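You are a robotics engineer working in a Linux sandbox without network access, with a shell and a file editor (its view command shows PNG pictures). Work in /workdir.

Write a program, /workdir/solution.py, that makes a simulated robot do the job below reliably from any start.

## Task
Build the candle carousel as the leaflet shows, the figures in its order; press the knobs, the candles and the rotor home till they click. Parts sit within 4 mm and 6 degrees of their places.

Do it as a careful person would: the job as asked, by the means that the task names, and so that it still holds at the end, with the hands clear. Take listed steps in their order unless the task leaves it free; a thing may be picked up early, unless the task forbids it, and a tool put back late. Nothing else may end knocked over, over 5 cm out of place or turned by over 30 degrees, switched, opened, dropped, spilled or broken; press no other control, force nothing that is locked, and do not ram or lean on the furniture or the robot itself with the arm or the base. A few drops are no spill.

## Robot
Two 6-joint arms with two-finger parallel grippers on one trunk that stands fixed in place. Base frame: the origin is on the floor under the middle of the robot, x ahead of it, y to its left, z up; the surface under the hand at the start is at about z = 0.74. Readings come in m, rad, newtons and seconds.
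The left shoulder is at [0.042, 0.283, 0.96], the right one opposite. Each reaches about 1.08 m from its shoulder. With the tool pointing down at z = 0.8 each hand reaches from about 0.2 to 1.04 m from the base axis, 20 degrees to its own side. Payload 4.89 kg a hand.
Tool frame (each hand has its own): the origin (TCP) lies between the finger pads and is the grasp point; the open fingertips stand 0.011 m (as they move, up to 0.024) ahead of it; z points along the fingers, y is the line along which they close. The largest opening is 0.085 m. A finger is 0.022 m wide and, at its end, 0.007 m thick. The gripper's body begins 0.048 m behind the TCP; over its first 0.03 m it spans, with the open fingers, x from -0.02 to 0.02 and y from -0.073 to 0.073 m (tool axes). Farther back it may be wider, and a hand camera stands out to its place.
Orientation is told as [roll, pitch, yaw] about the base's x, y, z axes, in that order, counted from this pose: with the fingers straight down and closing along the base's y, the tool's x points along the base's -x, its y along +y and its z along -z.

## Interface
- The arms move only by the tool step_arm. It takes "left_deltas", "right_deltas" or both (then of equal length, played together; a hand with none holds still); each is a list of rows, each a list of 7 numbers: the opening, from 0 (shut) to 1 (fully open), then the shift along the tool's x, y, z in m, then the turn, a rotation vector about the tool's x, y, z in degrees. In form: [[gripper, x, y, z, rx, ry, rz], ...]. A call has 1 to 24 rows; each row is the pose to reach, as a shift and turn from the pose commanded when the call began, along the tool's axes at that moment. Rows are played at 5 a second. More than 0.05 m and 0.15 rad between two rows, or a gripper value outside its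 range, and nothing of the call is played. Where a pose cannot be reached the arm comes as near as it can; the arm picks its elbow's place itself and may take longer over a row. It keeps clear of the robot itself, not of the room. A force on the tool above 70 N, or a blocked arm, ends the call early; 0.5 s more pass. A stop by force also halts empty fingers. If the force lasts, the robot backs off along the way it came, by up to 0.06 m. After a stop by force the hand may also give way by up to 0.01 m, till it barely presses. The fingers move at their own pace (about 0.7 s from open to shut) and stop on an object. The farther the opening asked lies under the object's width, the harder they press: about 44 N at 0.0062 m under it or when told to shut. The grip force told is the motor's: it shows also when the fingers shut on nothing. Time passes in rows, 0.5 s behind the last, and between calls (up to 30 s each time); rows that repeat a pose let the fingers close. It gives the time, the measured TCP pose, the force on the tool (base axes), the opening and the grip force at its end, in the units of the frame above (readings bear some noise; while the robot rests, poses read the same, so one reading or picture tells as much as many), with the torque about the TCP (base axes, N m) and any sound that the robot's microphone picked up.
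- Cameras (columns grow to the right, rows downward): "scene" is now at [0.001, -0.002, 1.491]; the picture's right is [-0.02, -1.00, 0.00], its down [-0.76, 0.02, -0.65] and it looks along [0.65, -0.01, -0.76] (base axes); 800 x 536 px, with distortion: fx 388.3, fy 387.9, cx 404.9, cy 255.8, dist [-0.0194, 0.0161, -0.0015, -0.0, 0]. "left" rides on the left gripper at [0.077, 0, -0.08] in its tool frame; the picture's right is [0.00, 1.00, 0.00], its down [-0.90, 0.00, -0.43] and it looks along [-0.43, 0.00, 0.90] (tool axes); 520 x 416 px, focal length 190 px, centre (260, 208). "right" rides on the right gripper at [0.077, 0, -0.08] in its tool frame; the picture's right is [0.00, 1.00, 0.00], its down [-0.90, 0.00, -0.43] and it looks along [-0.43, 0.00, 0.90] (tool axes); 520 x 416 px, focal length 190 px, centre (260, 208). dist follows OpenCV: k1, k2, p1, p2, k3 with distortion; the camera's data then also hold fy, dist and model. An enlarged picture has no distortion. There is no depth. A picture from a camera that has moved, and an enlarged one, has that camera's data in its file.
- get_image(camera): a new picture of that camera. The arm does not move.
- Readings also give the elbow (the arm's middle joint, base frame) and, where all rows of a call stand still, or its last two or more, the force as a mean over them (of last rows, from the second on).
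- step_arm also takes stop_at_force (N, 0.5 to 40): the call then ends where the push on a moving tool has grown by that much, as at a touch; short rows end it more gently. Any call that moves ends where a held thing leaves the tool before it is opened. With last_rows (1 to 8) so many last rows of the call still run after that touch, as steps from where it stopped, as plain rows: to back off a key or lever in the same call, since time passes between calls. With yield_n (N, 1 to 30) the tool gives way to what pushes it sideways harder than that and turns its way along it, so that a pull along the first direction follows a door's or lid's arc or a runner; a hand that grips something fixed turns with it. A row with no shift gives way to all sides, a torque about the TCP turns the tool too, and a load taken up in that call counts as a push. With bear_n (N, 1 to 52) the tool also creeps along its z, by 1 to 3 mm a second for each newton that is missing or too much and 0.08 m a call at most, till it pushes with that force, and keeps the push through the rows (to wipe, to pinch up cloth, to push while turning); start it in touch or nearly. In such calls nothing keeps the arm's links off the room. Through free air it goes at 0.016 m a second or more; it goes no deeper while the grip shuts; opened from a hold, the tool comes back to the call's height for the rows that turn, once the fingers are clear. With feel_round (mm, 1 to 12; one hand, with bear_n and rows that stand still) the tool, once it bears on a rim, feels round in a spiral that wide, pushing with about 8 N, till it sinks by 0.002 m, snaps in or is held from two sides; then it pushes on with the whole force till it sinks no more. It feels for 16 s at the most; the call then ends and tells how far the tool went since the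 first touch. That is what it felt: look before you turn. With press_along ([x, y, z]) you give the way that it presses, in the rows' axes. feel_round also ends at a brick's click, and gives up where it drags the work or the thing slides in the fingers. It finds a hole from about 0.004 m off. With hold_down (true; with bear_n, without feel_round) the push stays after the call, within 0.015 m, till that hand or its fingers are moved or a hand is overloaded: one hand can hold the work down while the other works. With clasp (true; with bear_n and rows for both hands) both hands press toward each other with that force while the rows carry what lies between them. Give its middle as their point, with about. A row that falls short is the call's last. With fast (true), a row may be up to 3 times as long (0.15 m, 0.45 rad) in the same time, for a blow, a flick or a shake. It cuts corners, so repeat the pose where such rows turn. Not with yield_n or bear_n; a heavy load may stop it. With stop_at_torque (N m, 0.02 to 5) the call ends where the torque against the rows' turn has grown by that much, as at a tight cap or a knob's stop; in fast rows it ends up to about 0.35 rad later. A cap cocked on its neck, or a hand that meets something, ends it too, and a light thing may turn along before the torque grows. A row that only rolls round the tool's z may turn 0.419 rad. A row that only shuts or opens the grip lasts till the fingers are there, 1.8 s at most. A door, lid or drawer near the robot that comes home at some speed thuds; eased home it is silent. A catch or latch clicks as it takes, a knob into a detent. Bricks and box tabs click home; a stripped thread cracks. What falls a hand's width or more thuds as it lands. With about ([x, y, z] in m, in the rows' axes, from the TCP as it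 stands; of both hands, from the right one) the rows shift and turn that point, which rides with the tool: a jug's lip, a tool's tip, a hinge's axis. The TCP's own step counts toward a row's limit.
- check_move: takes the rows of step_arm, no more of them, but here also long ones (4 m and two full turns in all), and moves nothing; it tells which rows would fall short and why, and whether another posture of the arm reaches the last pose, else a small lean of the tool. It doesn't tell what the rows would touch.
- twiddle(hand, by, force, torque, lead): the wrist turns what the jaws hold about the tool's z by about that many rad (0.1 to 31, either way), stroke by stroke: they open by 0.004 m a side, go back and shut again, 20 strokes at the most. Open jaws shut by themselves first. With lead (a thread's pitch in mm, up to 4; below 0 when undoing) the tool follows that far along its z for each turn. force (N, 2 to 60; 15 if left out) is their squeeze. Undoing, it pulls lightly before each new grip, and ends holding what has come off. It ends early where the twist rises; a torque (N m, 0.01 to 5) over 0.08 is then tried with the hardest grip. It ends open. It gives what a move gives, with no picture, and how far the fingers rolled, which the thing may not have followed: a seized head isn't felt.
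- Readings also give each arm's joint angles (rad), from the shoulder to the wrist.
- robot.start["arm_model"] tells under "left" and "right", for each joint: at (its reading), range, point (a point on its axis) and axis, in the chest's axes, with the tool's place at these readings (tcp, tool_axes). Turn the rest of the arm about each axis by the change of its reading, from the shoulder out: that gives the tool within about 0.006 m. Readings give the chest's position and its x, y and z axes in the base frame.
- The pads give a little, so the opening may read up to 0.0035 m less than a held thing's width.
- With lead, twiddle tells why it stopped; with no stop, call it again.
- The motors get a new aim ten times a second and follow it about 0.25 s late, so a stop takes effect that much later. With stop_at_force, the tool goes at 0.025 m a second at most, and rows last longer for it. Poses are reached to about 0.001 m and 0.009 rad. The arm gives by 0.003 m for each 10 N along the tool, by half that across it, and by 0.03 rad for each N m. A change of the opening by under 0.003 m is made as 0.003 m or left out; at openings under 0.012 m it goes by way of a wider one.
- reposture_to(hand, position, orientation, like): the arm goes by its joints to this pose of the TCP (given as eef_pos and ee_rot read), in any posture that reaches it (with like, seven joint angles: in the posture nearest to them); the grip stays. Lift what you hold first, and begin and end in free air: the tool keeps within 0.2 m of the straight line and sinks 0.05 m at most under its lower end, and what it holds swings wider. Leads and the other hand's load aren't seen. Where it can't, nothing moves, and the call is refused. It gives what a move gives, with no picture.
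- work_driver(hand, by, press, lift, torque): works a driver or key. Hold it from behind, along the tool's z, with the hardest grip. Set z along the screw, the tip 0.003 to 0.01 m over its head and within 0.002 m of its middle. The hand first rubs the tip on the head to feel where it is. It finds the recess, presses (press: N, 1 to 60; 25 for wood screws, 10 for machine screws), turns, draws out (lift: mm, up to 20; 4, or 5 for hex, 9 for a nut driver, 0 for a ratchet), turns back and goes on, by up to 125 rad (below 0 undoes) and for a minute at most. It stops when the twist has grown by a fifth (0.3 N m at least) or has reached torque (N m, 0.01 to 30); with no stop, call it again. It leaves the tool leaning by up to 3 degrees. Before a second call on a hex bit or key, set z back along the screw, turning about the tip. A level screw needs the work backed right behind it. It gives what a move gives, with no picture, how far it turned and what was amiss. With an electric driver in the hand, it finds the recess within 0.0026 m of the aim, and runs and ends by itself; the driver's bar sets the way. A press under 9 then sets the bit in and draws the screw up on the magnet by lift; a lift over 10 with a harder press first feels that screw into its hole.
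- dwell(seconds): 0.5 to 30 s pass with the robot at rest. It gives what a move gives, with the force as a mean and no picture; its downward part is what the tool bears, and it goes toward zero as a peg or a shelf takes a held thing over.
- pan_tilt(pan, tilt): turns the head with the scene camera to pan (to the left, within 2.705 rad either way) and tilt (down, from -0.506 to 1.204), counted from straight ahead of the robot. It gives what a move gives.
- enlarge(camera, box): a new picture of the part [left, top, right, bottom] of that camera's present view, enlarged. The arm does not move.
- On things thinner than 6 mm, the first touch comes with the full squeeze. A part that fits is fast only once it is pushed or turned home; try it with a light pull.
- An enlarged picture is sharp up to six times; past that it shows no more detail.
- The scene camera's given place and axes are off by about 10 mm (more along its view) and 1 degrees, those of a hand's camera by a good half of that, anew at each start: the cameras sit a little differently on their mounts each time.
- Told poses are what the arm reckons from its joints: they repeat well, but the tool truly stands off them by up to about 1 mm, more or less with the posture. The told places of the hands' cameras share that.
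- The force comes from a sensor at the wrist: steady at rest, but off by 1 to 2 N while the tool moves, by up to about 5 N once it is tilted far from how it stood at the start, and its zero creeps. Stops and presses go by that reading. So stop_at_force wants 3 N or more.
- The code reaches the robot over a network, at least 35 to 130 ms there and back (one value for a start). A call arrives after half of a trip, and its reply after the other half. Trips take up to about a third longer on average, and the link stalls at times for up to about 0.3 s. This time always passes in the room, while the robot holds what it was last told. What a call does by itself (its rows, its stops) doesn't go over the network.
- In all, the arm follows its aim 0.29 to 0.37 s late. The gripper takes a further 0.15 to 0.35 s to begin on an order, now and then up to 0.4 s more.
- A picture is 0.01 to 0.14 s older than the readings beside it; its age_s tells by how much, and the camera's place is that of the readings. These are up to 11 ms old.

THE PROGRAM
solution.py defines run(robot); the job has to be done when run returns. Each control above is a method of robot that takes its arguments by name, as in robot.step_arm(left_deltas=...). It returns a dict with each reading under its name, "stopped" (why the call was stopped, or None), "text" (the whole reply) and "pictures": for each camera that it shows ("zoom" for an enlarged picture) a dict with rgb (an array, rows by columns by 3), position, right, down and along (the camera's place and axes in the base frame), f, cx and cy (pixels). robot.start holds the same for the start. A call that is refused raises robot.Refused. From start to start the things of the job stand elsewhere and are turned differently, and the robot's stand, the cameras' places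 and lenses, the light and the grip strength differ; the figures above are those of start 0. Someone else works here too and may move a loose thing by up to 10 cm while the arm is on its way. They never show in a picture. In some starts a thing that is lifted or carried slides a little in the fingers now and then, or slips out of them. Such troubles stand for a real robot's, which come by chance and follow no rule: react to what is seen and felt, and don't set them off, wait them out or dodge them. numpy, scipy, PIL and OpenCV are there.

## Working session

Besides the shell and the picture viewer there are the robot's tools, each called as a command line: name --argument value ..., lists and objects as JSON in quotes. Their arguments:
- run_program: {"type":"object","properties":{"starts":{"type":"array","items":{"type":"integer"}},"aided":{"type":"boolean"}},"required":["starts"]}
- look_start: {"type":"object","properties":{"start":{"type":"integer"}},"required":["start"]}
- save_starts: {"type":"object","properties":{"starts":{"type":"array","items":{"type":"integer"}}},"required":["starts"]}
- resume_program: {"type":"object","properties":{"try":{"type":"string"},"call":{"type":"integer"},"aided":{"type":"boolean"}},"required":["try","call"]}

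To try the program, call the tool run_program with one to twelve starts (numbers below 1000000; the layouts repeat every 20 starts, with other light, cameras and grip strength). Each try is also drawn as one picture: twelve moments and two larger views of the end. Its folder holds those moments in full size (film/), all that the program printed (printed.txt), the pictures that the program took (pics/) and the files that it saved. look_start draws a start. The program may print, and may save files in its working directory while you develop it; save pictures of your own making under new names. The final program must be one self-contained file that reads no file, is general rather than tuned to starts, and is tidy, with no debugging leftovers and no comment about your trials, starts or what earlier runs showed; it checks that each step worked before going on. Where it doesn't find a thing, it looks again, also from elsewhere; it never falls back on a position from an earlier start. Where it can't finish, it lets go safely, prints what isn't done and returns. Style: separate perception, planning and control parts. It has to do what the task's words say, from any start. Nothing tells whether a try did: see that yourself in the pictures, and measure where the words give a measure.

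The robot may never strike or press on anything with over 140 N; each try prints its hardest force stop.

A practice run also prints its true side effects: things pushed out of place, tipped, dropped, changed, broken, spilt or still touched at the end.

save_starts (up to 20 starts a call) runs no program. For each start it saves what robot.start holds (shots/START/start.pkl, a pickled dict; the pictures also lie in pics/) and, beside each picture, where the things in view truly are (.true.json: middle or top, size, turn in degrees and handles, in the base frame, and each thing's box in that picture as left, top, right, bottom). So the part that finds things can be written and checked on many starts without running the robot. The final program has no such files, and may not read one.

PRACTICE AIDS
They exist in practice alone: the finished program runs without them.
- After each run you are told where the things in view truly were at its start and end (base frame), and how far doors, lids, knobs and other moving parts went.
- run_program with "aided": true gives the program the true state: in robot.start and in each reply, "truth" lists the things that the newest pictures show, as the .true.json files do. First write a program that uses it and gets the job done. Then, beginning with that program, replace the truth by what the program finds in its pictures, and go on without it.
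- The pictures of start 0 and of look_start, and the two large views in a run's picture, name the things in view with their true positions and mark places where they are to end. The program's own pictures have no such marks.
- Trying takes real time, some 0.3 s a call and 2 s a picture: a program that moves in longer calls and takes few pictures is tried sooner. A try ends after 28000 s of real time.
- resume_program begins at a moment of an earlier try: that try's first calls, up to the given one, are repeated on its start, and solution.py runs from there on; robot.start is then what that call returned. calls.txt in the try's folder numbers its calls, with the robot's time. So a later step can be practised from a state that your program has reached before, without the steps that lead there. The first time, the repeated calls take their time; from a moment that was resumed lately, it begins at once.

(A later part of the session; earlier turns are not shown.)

```bash
cd /workdir; cat src/skills.py
```

```text
from arm import *
# ======================================================================================
# Control, part 2: getting about and looking.
# ======================================================================================

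SURVEY_HEIGHT = 1.15
SURVEY_STOPS = ((0.47, 0.36, -20, 0), (0.76, 0.36, 5, 10), (0.80, 0.08, 30, 12), (0.62, 0.15, 75, 0), (0.50, 0.05, 15, 0))
SURVEY_BOXES = ([20, 0, 307, 230], [213, 0, 500, 230])
PARKING_PLACE = np.array([0.38, 0.62, 1.2])

# Ways to look at a spot: the hand's yaw and tilt (degrees), and where the spot is from the camera (m, tool axes).
CALIBRATION_LOOKS = ((-60, 20, (-0.03, 0, 0.2)), (0, 0, (-0.025, 0, 0.17)), (0, 35, (-0.035, 0, 0.24)),
                     (60, 10, (-0.025, 0, 0.17)), (120, 20, (-0.03, 0, 0.2)))
INSPECTION_LOOKS = ((-70, 25, (-0.04, 0, 0.26)), (-10, 40, (-0.04, 0, 0.26)), (50, 35, (-0.04, 0, 0.26)),
                    (110, 25, (-0.04, 0, 0.26)), (0, -20, (0.04, 0, 0.26)))
CLOSE_LOOKS = ((-90, 20, (-0.04, 0, 0.18)), (0, 20, (-0.04, 0, 0.18)), (90, 20, (-0.04, 0, 0.18)),
               (0, -35, (0.02, 0, 0.18)))
ALL_ROUND_LOOKS = ((0, 30, (-0.04, 0, 0.28)), (0, 0, (-0.04, 0.17, 0.25)), (0, -15, (0.05, 0, 0.27)),
                   (0, 0, (-0.04, -0.17, 0.25)))


class Lookout:
    """Moves the arms through the room, one at a time, and keeps the scene up to date."""

    def __init__(self, robot):
        self.arms = [Arm(robot, "right"), Arm(robot, "left")]
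        self.scene, self.ready, self.surveys, self.just_inspected = None, False, 0, False

    @property
    def sidestep(self):
        """A shift that differs from one survey to the next, so that each looks from elsewhere."""
        return np.array([0.62, 0.41, 0]) * self.surveys % 1 * (-0.05, 0.05, 0)

    def room(self, arm):
        opening = arm.width if arm.load else arm.opening
        return Room(self.scene.obstacles(), self.scene.floor, arm.kinematics, opening, arm.load, self.scene.headroom)

    def travel(self, arm, goal):
        for other in self.arms:
            if other is not arm:
                self.park(other)
        route = self.room(arm).route(arm.aim, goal)
        if route is None:
            raise Trouble("there is no clear route")
        arm.parked = False
        arm.move(*route)

    def park(self, arm):
        if not arm.parked:
            place = make_pose(PARKING_PLACE * (1, arm.kinematics.side, 1), tool_axes(0))
            route = self.room(arm).route(arm.aim, place) if self.scene else None
            arm.move(*(route or [at_height(arm.aim, max(SURVEY_HEIGHT, arm.aim[2, 3]))] * 3 + [place]))
            arm.parked = True

    def survey(self):
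        """Views that cover the table, from high above it."""
        views, shift = [], self.sidestep
        self.surveys += 1
        for arm, other in (self.arms[::-1], self.arms):
            self.park(other)
            if self.scene:
                self.park(arm)
            arm.opening, arm.parked, side = FULL_OPENING, False, arm.kinematics.side
            arm.move(at_height(arm.aim, max(SURVEY_HEIGHT, arm.aim[2, 3])))
            for x, y, yaw, tilt in SURVEY_STOPS:
                arm.move(make_pose(((x, y, SURVEY_HEIGHT) + shift) * (1, side, 1), tool_axes(side * yaw * DEG, tilt * DEG)))
                views += [arm.view(box) for box in SURVEY_BOXES]
        return views

    def look_around(self, arm, points, looks):
        """Views of some points from several sides, each from as near as there is room."""
        views, middle = [], (points.min(axis=0) + points.max(axis=0)) / 2
        if not arm.load:
            arm.set_fingers(FULL_OPENING)
        room = self.room(arm)
        for yaw, tilt, sight in looks:
            axes = tool_axes(-arm.kinematics.side * yaw * DEG, tilt * DEG)
            for scale in np.arange(1, 2, 0.15):
                tool = make_pose(middle - axes @ (arm.camera.mount[:3, 3] + scale * np.array(sight)), axes)
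                if room.is_roomy(tool) and room.route(arm.aim, tool):
                    self.travel(arm, tool)
                    views.append(arm.look_at(points, 5 * MM))
                    break
        return views

    def look_about(self, arm, place, radius):
        """Wide views of the table around a place."""
        middle = np.r_[place[:2], self.scene.floor] + self.sidestep
        return self.look_around(arm, middle + circle(radius, 0), ALL_ROUND_LOOKS)

    def look_over(self, arm, tool, rise, *sights):
        """Goes to the lookout over a tool pose; gives it, and views of each (points, room) from both its sides."""
        lookouts = self.room(arm).lookouts(tool, rise)
        if lookouts is None:
            raise Trouble("there is no room to look")
        top, (first, second) = lookouts
        self.travel(arm, first)
        views = [arm.look_at(*sight) for sight in sights]
        arm.move(second)
        return top, views + [arm.look_at(*sight) for sight in sights]

    def get_ready(self):
        """Finds the base and the parts, and the true mounts of both cameras."""
        views = self.survey()
        base = find_base([arm.camera for arm in self.arms], views)
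        if base is None:
            raise Trouble("the base was not found")
        self.scene = Scene(base)
        self.scene.take_stock(views)
        for arm in self.arms:
            seen = recalibrate(self.look_around(arm, base.cloud, CALIBRATION_LOOKS), base)
            if seen.quality < 0.7:
                raise Trouble("the close views of the base do not agree")
            self.scene.move(None, seen.pose)
        self.ready = True

    def measure_build(self, steps, views):
        """Measures the base and the parts of these steps; they must be found, unless an inspection has just done so."""
        if self.scene.measure_base(views) is False and not self.just_inspected:
            raise Trouble("the base is not where it was")
        for step in steps:
            if self.scene.measure_built(step, views) is False and not self.just_inspected:
                raise Trouble(f"the {step.kind.name} is not where it was put")
        self.just_inspected = False


# ======================================================================================
# Control, part 3: taking parts and putting them in.
# ======================================================================================

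TOUCH_FORCE, SEAT_FORCE, GRIP_PRESS_FORCE, TOP_PRESS_FORCE = 4, 6, 30, 50
LIGHT_PUSH, GUIDING_PUSH = 1.4, 6
HOVER, HOPS, MISSES_PER_GRIP = 2.5 * MM, 16, 3

# How far outside its peg a figure is aimed, try by try: a peg that is pushed down swings outward, into the hole.
OUTWARD_AIMS = np.array([0.9, 0.9, 1.8, 0.2, 2.6, 1.3]) * MM


def supports_of(step):
    """The steps whose parts show where this step's part has to go."""
    if step.kind is CROSSBAR:
        return [SPINDLE_STEP, *POST_STEPS]
    return [SPINDLE_STEP, TURNTABLE_STEP] if step.host is TURNTABLE_STEP else [step.host] * bool(step.host)


def tool_for(arm, pose, goal, height=0.0):
    """The tool's pose with its load this high over a pose, and turned about its axis to be most like `goal`."""
    spin = heading((inverse(pose) @ goal)[:3, 0])
    if arm.load.kind is CROSSBAR:
        spin -= wrap(spin, np.pi)
    return pose @ upright(UP * height, spin) @ inverse(arm.load.pose)


class Builder(Lookout):
    def build(self, step):
        """Does one step of the leaflet, or what is left of it, and checks the result."""
        if step not in self.scene.built:
            transfer = self.fetch(step)
            self.put_in(transfer.arm, step, transfer.goal)
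            self.check(transfer.arm, step)
        if step.clicks and step not in self.scene.pressed:
            self.check(self.press_from_above(step), step)

    # ---- taking and setting down

    def fetch(self, step):
        """Gets a part for this step into a hand, held so that it can be put in; gives the way to its seat."""
        stagings = 0
        for _ in range(6):
            arm = next((arm for arm in self.arms if arm.load), None)
            if arm:
                promising = arm.load.kind is step.kind and arm.misses < MISSES_PER_GRIP
                transfer = promising and TransferPlanner([arm], self.scene, arm.carried).to_seat(step)
                if transfer:
                    return transfer
                self.put_away(arm)
            part = next((part for part in self.scene.loose if part.kind is step.kind), None)
            if part is None:
                raise Trouble(f"no {step.kind.name} was found", next(iter(self.scene.last_seen(step.kind)), None))
            may_stage = stagings < 1 + (lies(part.pose) and not stays_lying(part))
            transfer, to_seat = self.plan(part, step, AWKWARD if may_stage else np.inf)
            if self.take(part, transfer) and not to_seat:
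                self.set_down(transfer.arm, transfer.goal)
                stagings += 1
        raise Trouble(f"the {step.kind.name} could not be taken")

    def plan(self, part, step, awkward):
        """Takes a part straight to its seat, or first to an open place if it is awkward to get at."""
        planner = TransferPlanner(self.arms, self.scene, part)
        direct = planner.to_seat(step)
        if direct and direct.cost < awkward:
            return direct, True
        staging = planner.to_open_place(step)
        if staging and (direct is None or staging.cost < direct.cost):
            return staging, False
        if direct is None:
            raise Trouble(f"there is no way to get at the {part.kind.name}", part)
        return direct, True

    def take(self, part, transfer):
        """Looks at a part from close by and takes it; tells False if it lies too far off for this transfer."""
        scene, arm, grasp = self.scene, transfer.arm, transfer.grasp
        arm.opening, arm.target = grasp.opening, part.pose @ grasp.pick
        top, views = self.look_over(arm, arm.target, LOOK_RISE, (part.cloud, 12 * MM))
        others = scene.near(part.middle, 0.2, part)
        seen = measure_resting(part, views, others, scene.floor)
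        if seen.quality < SEEN:
            part.quality = 0
            raise Trouble(f"the {part.kind.name} is not where it was", part)
        moved, part.pose = drift(part.kind, part.pose, seen.pose), seen.pose
        if moved > 4 * MM:
            return False
        self.reach_for(arm, part, part.pose @ grasp.pick, top)
        last_view = arm.look_at(part.cloud, 5 * MM)
        if fit(part, [last_view], table_freedom(part, MM), others=others).quality < 0.6 * seen.quality:
            raise Trouble(f"the {part.kind.name} has been moved", part)
        part.pose = fit(part, [*views, last_view], table_freedom(part, MM), others=others).pose
        self.grip(arm, part, grasp)
        arm.feel(shifted(arm.aim, 0.025 * (UP if lies(part.pose) else part.pose[:3, 2])), 5 * MM, 12)
        return True

    def reach_for(self, arm, part, pick, top):
        """Brings the open fingers down around a part; if it lies, they may touch what it lies on."""
        arm.move(at_height(pick, top[2, 3]))
        if not arm.feel(pick, 5 * MM, TOUCH_FORCE):
            if not lies(part.pose) or (arm.pose - pick)[2, 3] > 4 * MM:
                raise Trouble("the fingers met something", part)
            arm.play([at_height(pick, arm.pose[2, 3] + 1 * MM)])

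    def grip(self, arm, part, grasp):
        arm.set_fingers(0)
        if abs(arm.width - grasp.width) > 3.5 * MM:
            arm.set_fingers(grasp.opening)
            raise Trouble(f"the fingers missed the {part.kind.name}", part)
        self.scene.loose.remove(part)
        arm.load_width, arm.target, arm.misses = arm.width, None, 0
        pads = transform(inverse(part.pose) @ arm.pose, UP * 15 * MM)
        held = Thing(part.kind, inverse(arm.pose) @ part.pose)
        arm.load = Thing(part.kind, settled_in_hand(held, UP * np.clip(pads[2], 0, part.kind.height)))
        arm.load = measure_gripped(arm.load, arm.look_at(arm.carried.cloud, 5 * MM, through_load=True))
        arm.taken_from = arm.carried.pose

    def check_load(self, arm):
        """Looks whether the part has slid in the fingers, and allows for it; tells by how much.

        If it has slid out of sight, it will be set down and taken anew.
        """
        before, seen = arm.load, measure_held(arm.load, arm.look_at(arm.carried.cloud, 10 * MM, through_load=True))
        if seen.quality < 0.45:
            arm.misses = MISSES_PER_GRIP
            return np.inf
        arm.load = seen
        return drift(before.kind, before.pose, seen.pose)

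    def let_go(self, arm, push=0.0):
        """Eases off till the arm gives by `push` at most, opens a little and draws off; gives the part as it was left."""
        arm.play([at_height(arm.aim, max(arm.aim[2, 3], arm.pose[2, 3] - push))])
        part, arm.load, arm.target = arm.carried, None, None
        arm.set_fingers(arm.width + RELEASE_PLAY)
        arm.move(shifted(arm.aim, -0.06 * arm.aim[:3, 2] if part.kind is TURNTABLE else UP * 0.03), stride=0.01)
        return part

    def set_down(self, arm, goal):
        self.travel(arm, shifted(goal @ inverse(arm.load.pose), UP * LOOK_RISE))
        self.check_load(arm)
        tool = goal @ inverse(arm.load.pose)
        arm.move(shifted(tool, UP * 0.03))
        arm.feel(shifted(tool, UP * 4 * MM), 5 * MM, TOUCH_FORCE)
        arm.feel(shifted(tool, -UP * 3 * MM), 1 * MM, TOUCH_FORCE)
        part = self.let_go(arm)
        self.scene.loose.insert(0, part)
        if lies(part.pose) and part.kind is not KNOB:
            self.scene.confirm(part, self.look_around(arm, part.cloud, CLOSE_LOOKS))

    def put_away(self, arm):
        """Sets the load down in an open place, or else where it was taken from."""
        transfer = TransferPlanner([arm], self.scene, arm.carried).to_open_place()
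        self.set_down(arm, transfer.goal if transfer else arm.taken_from)

    # ---- putting in

    def put_in(self, arm, step, goal):
        """Brings the held part over its seat, turned like `goal`, lowers it home and lets it go."""
        scene, arm.target = self.scene, goal @ inverse(arm.load.pose)
        gates, _ = gates_of(scene, step)
        top, views = self.look_over(arm, arm.target, rise_for(step), (scene.build_cloud, 5 * MM),
                                    (transform(*gates[0])[None], 25 * MM))
        self.measure_build(supports_of(step), views)
        near = tool_for(arm, gates_of(scene, step)[0][0][0], goal, 0.015)
        arm.move(at_height(near, top[2, 3]), near, stride=0.02)
        if self.check_load(arm) > 3 * MM:
            raise Trouble(f"the {step.kind.name} slid in the fingers")
        arm.clicked = False
        if step in FIGURE_STEPS:
            self.watch_peg(arm, step, views)
            self.lower_figure(arm, step, goal)
        else:
            self.lower(arm, step, goal)
        scene.built[step] = self.let_go(arm, 3 * MM * step.clicks)
        if step in FIGURE_STEPS:
            scene.built[step].pose = scene.seat(step)
        if step.clicks and arm.clicked:
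            scene.pressed[step] = True

    def lower(self, arm, step, goal):
        """Lowers a part through its gates till it is felt to sit; presses it if it is to click."""
        (gates, seat), aside = gates_of(self.scene, step), np.zeros(3)
        for gate, point in gates:
            aside = self.thread(arm, goal, gate, point, aside, LIGHT_PUSH if step.kind in (TURNTABLE, CROSSBAR) else GUIDING_PUSH)
        seat = shifted(seat, aside)
        if arm.feel(tool_for(arm, seat, goal, 2.5 * MM), 3 * MM, SEAT_FORCE):
            arm.feel(tool_for(arm, seat, goal, -4 * MM), 1 * MM, SEAT_FORCE)
        if step.clicks:
            self.press(arm, GRIP_PRESS_FORCE, 2 * MM)
        if (inverse(seat) @ arm.carried.pose)[2, 3] > min(0.6 * step.depth, 8) * MM:
            raise Trouble(f"the {step.kind.name} does not go down")

    def thread(self, arm, goal, gate, point, expected, push):
        """Feels a point of the part past a tip or a mouth, trying aside if it catches; gives how far aside.

        A crossbar that catches may swing between the pads at a push too light to be felt, so it is watched.
        """
        search, way = HoleSearch(expected), -gate[:3, 2] * (HOVER + 3.5 * MM)
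        for _ in range(HOPS):
            aside = search.best_spot()
            above = tool_for(arm, shifted(gate, aside), goal, HOVER)
            free = arm.feel(above, 3 * MM, TOUCH_FORCE)
            if free:
                arm.steady(above, transform(arm.load.pose, point))
            start, free = arm.aim, free and arm.sink(way, push)
            search.rule_out(transform(arm.carried.pose, point) - transform(gate, point))
            if not (arm.load.kind is CROSSBAR and self.check_load(arm) > 2 * MM) and free:
                return aside + np.cross(unit(way), np.cross((arm.aim - start)[:3, 3], unit(way)))
            arm.play([at_height(arm.aim, above[2, 3] + 0.5 * MM)])
        raise Trouble(f"the {arm.load.kind.name} does not go in")

    def lower_figure(self, arm, step, goal):
        """Lowers a figure onto its peg. The turntable gives way to a push too light to be felt, so it is watched."""
        for outward in OUTWARD_AIMS:
            for height in (5 * MM, HOVER):
                seat = self.scene.seat(step)
                seat = shifted(seat, outward * unit(seat[:3, 3] - transform(self.scene.built[step.host].pose, 6 * MM * UP)))
                above = tool_for(arm, seat, goal, PEG.height + height)
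                arm.move(above, stride=5 * MM)
                tipped = self.watch_peg(arm, step)
            arm.steady(above, arm.load.pose[:3, 3])
            rest, free, gap = min(tipped, 0.7 * MM), True, np.inf
            while free and gap > 1.6 * MM:
                free = arm.sink(-seat[:3, 2] * 1.25 * MM, LIGHT_PUSH)
                sunk = rest - self.watch_peg(arm, step)
                gap = (inverse(self.scene.seat(step)) @ arm.carried.pose)[2, 3]
                free &= sunk < (1.5 if gap > PEG.height - 1.2 * MM else 3) * MM
            if gap < 6 * MM:
                return self.ease_down(arm, step, min(gap, 1.6 * MM))
            arm.move(at_height(arm.aim, above[2, 3] + 3 * MM), stride=2 * MM)
            self.watch_peg(arm, step)
        raise Trouble(f"the {step.kind.name} does not go on its peg")

    def ease_down(self, arm, step, gap):
        """Lets the turntable take a figure's weight gently: if it swung over by itself, it might topple."""
        scene, turntable = self.scene, self.scene.built[TURNTABLE_STEP]
        swing = tipping(scene, [each for each in FIGURE_STEPS if each is step or each in scene.built])
        arm.move(swing @ shifted(arm.aim, -turntable.pose[:3, 2] * (gap - 0.5 * MM)), stride=1 * MM)
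        scene.move(SPINDLE_STEP, swing @ scene.built[SPINDLE_STEP].pose)
        self.watch_peg(arm, step)

    def watch_peg(self, arm, step, earlier_views=()):
        tipped = self.scene.measure_peg(step, [*earlier_views, arm.look_at(self.scene.built[step.host].cloud, 5 * MM)])
        if tipped is None:
            raise Trouble("the turntable is not where it was")
        return tipped

    def press(self, arm, force, travel):
        """Pushes straight down, a little harder each time, till it clicks or that force or travel is reached."""
        lowest = arm.pose[2, 3] - travel
        for _ in range(20):
            if arm.clicked or arm.force[2] > force or arm.pose[2, 3] < lowest:
                return
            arm.play(rows_along([arm.aim, shifted(arm.aim, -UP * 1.5 * MM)], 1.01 * MM))

    def press_from_above(self, step):
        """Presses a part home with the shut fingertips; gives the arm that did it."""
        found = TransferPlanner(self.arms, self.scene, self.scene.built[step]).onto_top()
        if found is None:
            raise Trouble(f"there is no room to press the {step.kind.name}")
        arm, tool = found
        arm.opening, arm.clicked = 0.0, False
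        self.travel(arm, shifted(tool, UP * 0.02))
        arm.feel(shifted(tool, -UP * 4 * MM), 2 * MM, TOUCH_FORCE)
        self.press(arm, TOP_PRESS_FORCE, 10 * MM)
        self.scene.pressed[step] = arm.clicked
        arm.move(shifted(tool, UP * 0.015), stride=0.01)
        return arm

    def check(self, arm, step):
        """Looks whether the part of this step is home."""
        scene = self.scene
        _, views = self.look_over(arm, arm.aim, 0.025, (scene.build_cloud, 5 * MM), (scene.built[step].cloud, 10 * MM))
        self.measure_build([each for each in supports_of(step) if each is not BEARING_STEP], views)
        found = scene.measure_built(step, views, proud=True)
        if not (found and scene.is_home(step) or found is not False and scene.pressed.get(step)):
            raise Trouble(f"the {step.kind.name} is not home")
        scene.settle(step)
```

```bash
cd /workdir; cat src/search.py
```

```text
from vision import *
# ======================================================================================
# Perception, part 2: searching the table for things.
# ======================================================================================

TABLE_HEIGHT = 0.74
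WORK_AREA = np.array([(0.2, -0.75), (1.15, 0.75)])


def table_grid(area, spacing, height):
    xs, ys = (np.arange(low, high, spacing) for low, high in area.T)
    return np.stack(np.meshgrid(xs, ys, [height], indexing="ij"), axis=-1)[:, :, 0]


def table_tone(views):
    """The commonest tone in the middle of the table."""
    grid = table_grid(np.array([(0.35, -0.45), (0.85, 0.45)]), 0.01, TABLE_HEIGHT)
    pixels = [view.project(grid) for view in views]
    tones = np.vstack([tone_of(lookup(view.rgb, at[view.shows(at)])) for view, at in zip(views, pixels)])
    tone = np.median(tones, axis=0)
    for _ in range(6):
        tone = np.median(tones[np.all(np.abs(tones - tone) < (0.4, 0.08, 0.1), axis=1)], axis=0)
    return tone


def colour_sums(name, points, views):
    """How much of a colour the views see at each point, and how many of them see the point."""
    total, count = np.zeros((2, *points.shape[:-1]), np.float32)
    for view in views:
        pixels = view.project(points)
        seen = view.shows(pixels)
        seen[seen] = lookup(view.masked, pixels[seen]) == 0
        total[seen] += lookup(view.colour(name), pixels[seen])
        count += seen
    return total, count


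def colour_scores(kind, poses, views):
    """How well the colours fit a thing of this kind at each pose: 1 at best, 0 on the bare table."""
    if len(poses) > 4000:
        return np.concatenate([colour_scores(kind, half, views) for half in np.array_split(poses, 2)])

    def share(name, points):
        world = (points * MM) @ poses[:, :3, :3].transpose(0, 2, 1) + poses[:, None, :3, 3]
        total, count = colour_sums(name, world, views)
        return total / (count + 0.06 * np.sqrt(len(views))), count > 0

    marks = np.mean([share(*mark)[0].mean(axis=1) for mark in kind.marks], axis=0)
    spill, seen = share(*kind.margins)
    return marks - spill.sum(axis=1) / np.maximum(seen.sum(axis=1), 1)


@functools.lru_cache
def lying_pose(kind):
    """How a round part lies on its side: its top toward x, its middle over the origin."""
    weight = np.average(kind.cloud[:, 2], weights=np.hypot(*kind.cloud[:, :2].T)) * UP
    choices = [turn([0, angle * DEG, 0]) for angle in np.arange(80, 110, 0.25)]
    axes = max(choices, key=lambda axes: ((kind.cloud - weight) @ axes[2]).min())
    return make_pose(-(axes @ kind.middle) * (1, 1, 0) - UP * (kind.cloud @ axes[2]).min(), axes)


def resting_poses(kind, lying, spacing):
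    """The ways in which a thing can rest with its middle over the origin."""
    if lying:
        count = int(np.clip(np.pi * kind.height / spacing, 16, 72))
        return np.array([upright((0, 0, 0), yaw) @ lying_pose(kind) for yaw in np.arange(count) * 2 * np.pi / count])
    period = 2 * np.pi / max(kind.symmetry, 1)
    count = int(period * kind.radius / spacing / 1.5) if kind.symmetry and not kind.wheel else 1
    return np.array([upright((0, 0, 0), yaw) for yaw in np.arange(count) * period / count])


def candidates(kind, lying, views, floor, area=WORK_AREA, limit=6):
    """The places where the colours look most like a thing of this kind, as (score, pose), best first."""
    spacing = np.clip(kind.radius / 10, 3 * MM, 20 * MM)
    rests = resting_poses(kind, lying, spacing)
    marks, margins = (transform(rests[0], points * MM) for _, points in (kind.marks[0], kind.margins))
    core, rim = (points[np.hypot(*points[:, :2].T).argmin()] for points in (marks, margins))
    grid = table_grid(area, spacing, floor)
    total, count = colour_sums(kind.marks[0][0], grid + UP * core[2], views)
    inside = ndimage.maximum_filter(total / (count + 0.1), 2 * round(np.hypot(*core[:2]) / spacing) + 1)
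    outside = ndimage.minimum_filter(total / (count + 0.1), 2 * round(np.hypot(*rim[:2]) / spacing) + 5)
    spots = grid[inside - outside > 0.3]
    if not len(spots):
        return []
    poses = np.tile(rests, (len(spots), 1, 1, 1))
    poses[:, :, :3, 3] += spots[:, None]
    poses = poses.reshape(-1, 4, 4)
    scores = colour_scores(kind, poses, views)
    middles, found = poses[:, :3, :3] @ kind.middle + poses[:, :3, 3], []
    while len(found) < limit and scores.max() > 0.1:
        best = scores.argmax()
        found.append((scores[best], poses[best]))
        scores[np.linalg.norm(middles - middles[best], axis=1) < max(kind.radius, kind.height / 2 * lying, 15 * MM)] = 0
    return found


def aligned(kind, pose, views, reach, others=(), turn_known=True):
    """The pose slid over the table by up to `reach`, and turned, till its outline lies on edges."""
    step, middle = reach / 3, transform(pose, kind.middle)
    slides = [(row, 3) for row in shifts((step, 0, 0), (0, step, 0))]
    if not (kind.symmetry or lies(pose)):
        return best_aligned(kind, pose_grid(pose, *slides), views, step, others)[1]
    swing = min(step / max(kind.radius, kind.height / 2), 8 * DEG)
    sweep = (turns(pose, middle, UP * swing)[0], 3)
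    pose = best_aligned(kind, pose_grid(pose, *slides, sweep), views, step, others)[1]
    if kind.wheel and not turn_known:
        sweep = (np.r_[0, 0, 0, UP * 2.5 * DEG], 4)
        starts = [pose @ upright((0, 0, 0), yaw) for yaw in np.arange(0, 2 * np.pi / kind.symmetry, 22.5 * DEG)]
        slides = [(row / 2, 1) for row, _ in slides]
        pose = max((best_aligned(kind, pose_grid(start, *slides, sweep), views, step, others) for start in starts),
                   key=lambda found: found[0])[1]
    return pose


def table_freedom(thing, reach):
    """How a thing that rests on a level surface may be off."""
    freedom = shifts((reach, 0, 0), (0, reach, 0), (0, 0, 1.2 * MM))
    if thing.kind.symmetry or lies(thing.pose):
        freedom = np.vstack([freedom, turns(thing.pose, thing.middle, UP * 10 * DEG)])
    return freedom


def sharpen(thing, views, reach, others=(), turn_known=True):
    """Measures a resting thing that is within `reach` of where it is thought to be."""
    start = Thing(thing.kind, aligned(thing.kind, thing.pose, views, reach, others, turn_known))
    return fit(start, views, table_freedom(start, reach), slack=reach / 2, others=others)


def nearest_turn(thing, pose):
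    """Of the poses in which a thing looks the same, the one that is turned most like this pose."""
    yaw = heading((inverse(thing.pose) @ pose)[:3, 0])
    return thing.pose @ upright((0, 0, 0), yaw - wrap(yaw, 2 * np.pi / thing.kind.symmetry))


def find_base(cameras, views):
    """Finds the base and uses it to correct the cameras' mounts."""
    for camera in cameras:
        camera.table_tone = table_tone([view for view in views if view.camera is camera])
    for _, rough in candidates(BASE, False, views, TABLE_HEIGHT, limit=3):
        sightings = []
        for camera in cameras:
            own = [view for view in views if view.camera is camera]
            camera.correction = np.eye(4)
            base = Thing(BASE, aligned(BASE, rough, own, 18 * MM, turn_known=False))
            for slack in (12 * MM, 4 * MM):
                base = calibrate(own, base, slack, 0.3 * MM)
            sightings += [(view, base) for view in own if view.shows(view.project(base.middle))]
        for _, seen in sightings:
            seen.pose = nearest_turn(seen, base.pose)
        base = calibrate(views, base, 3 * MM, 0.3 * MM, sightings)
        if base.quality > 0.7:
            return base
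    return None


def recalibrate(views, base):
    """Corrects a camera's mount anew, from close views of the base."""
    sightings = []
    for view in views:
        sweeps = [(row, 4) for row in shifts(*np.eye(3) * 3 * MM)]
        start = Thing(BASE, best_aligned(BASE, pose_grid(base.pose, *sweeps), [view], 3 * MM)[1])
        seen = fit(start, [view], np.diag([0.005] * 3 + [0.02] * 3), slack=3 * MM)
        if seen.quality > 0.7:
            sightings.append((view, seen))
    return calibrate(views, base, 2 * MM, 2 * MM, sightings)


def table_top(views, floor):
    """A grid over the table's plane, and which of its points are on the table."""
    grid = table_grid(WORK_AREA + [(-0.1, -0.25), (0.1, 0.25)], 5 * MM, floor)
    total, count = colour_sums("table", grid, views)
    labels, _ = ndimage.label(ndimage.binary_opening(total > 0.6 * count + 0.1, iterations=2))
    bare = labels == np.bincount(labels[labels > 0]).argmax()
    hull = cv2.convexHull(cv2.findNonZero(bare.astype(np.uint8)))
    return grid, cv2.fillConvexPoly(np.zeros(bare.shape, np.uint8), hull, 1) > 0


def find_stands(views, grid, on_table):
    """The leaflet stands: oblongs of paper on the table, with a sheet that leans one way or the other."""
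    total, count = colour_sums("paper", grid, views)
    paper = ndimage.binary_opening(ndimage.binary_fill_holes((total > 0.6 * count) & on_table), np.ones((9, 9)))
    found, stands = [], []
    for contour in cv2.findContours(paper.astype(np.uint8), cv2.RETR_EXTERNAL, cv2.CHAIN_APPROX_NONE)[0]:
        columns, rows = cv2.approxPolyDP(contour, 2.5, True)[:, 0].T
        corners = grid[rows, columns]
        for start, end in zip(corners, np.roll(corners, 1, axis=0)):
            if np.linalg.norm(end - start) < 0.15:
                continue
            for corner, other, side in itertools.product((start, end), (start, end), (-1, 1)):
                along = unit(other - corner)
                middle = corner + STAND_PLATE.half[1] * along + STAND_PLATE.half[0] * side * np.cross(UP, along)
                pose = upright(middle, heading(along) + np.pi / 2)
                covered = STAND_PLATE.distance(transform(inverse(pose), grid[::3, ::3])) < 1 * MM
                if along.any() and covered.any() and paper[::3, ::3][covered].mean() > 0.6:
                    found += [sharpen(Thing(STAND, pose @ upright((0, 0, 0), half)), views, 15 * MM)
                              for half in (0, np.pi)]
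    for stand in sorted(found, key=lambda stand: -stand.quality):
        if stand.quality > 0.65 and all(np.linalg.norm(stand.middle - other.middle) > 0.4 for other in stands):
            stands.append(stand)
    return stands


def find_part(kind, views, floor, lying, area=WORK_AREA, others=(), tries=3):
    """The likeliest thing of this kind that stands, or lies, on the table; or None."""
    found = []
    for _, rough in candidates(kind, lying, views, floor, area, tries):
        middle = make_pose(transform(rough, kind.middle))
        for yaw in (0, np.pi) if lying else (0,):
            pose = middle @ upright((0, 0, 0), yaw) @ inverse(middle) @ rough
            thing = sharpen(Thing(kind, pose), views, max(6 * MM, kind.radius / 7), others, turn_known=False)
            found.append((likeness(thing, views), thing))
    score, thing = max(found, key=lambda pair: pair[0], default=(0, None))
    return thing if score > 0.25 else None


def likeness(thing, views):
    return thing.quality * colour_scores(thing.kind, thing.pose[None], views)[0]


def find_clutter(views, grid, on_table):
    """Points that fill whatever else stands on the table: no view sees the table's colour through them."""
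    total, count = colour_sums("table", grid + UP * 3 * MM, views)
    covered = ndimage.binary_opening((total < 0.35 * count) & ndimage.binary_erosion(on_table, iterations=3))
    layer, points = grid[::2, ::2][covered[::2, ::2]] + UP * 3 * MM, [np.zeros((0, 3))]
    for _ in range(20):
        points.append(layer)
        layer = layer + UP * 15 * MM
        total, count = colour_sums("table", layer, views)
        layer = layer[total < 0.35 * count]
    return np.vstack([*points, *(each + UP * 12 * MM for each in points)])
```

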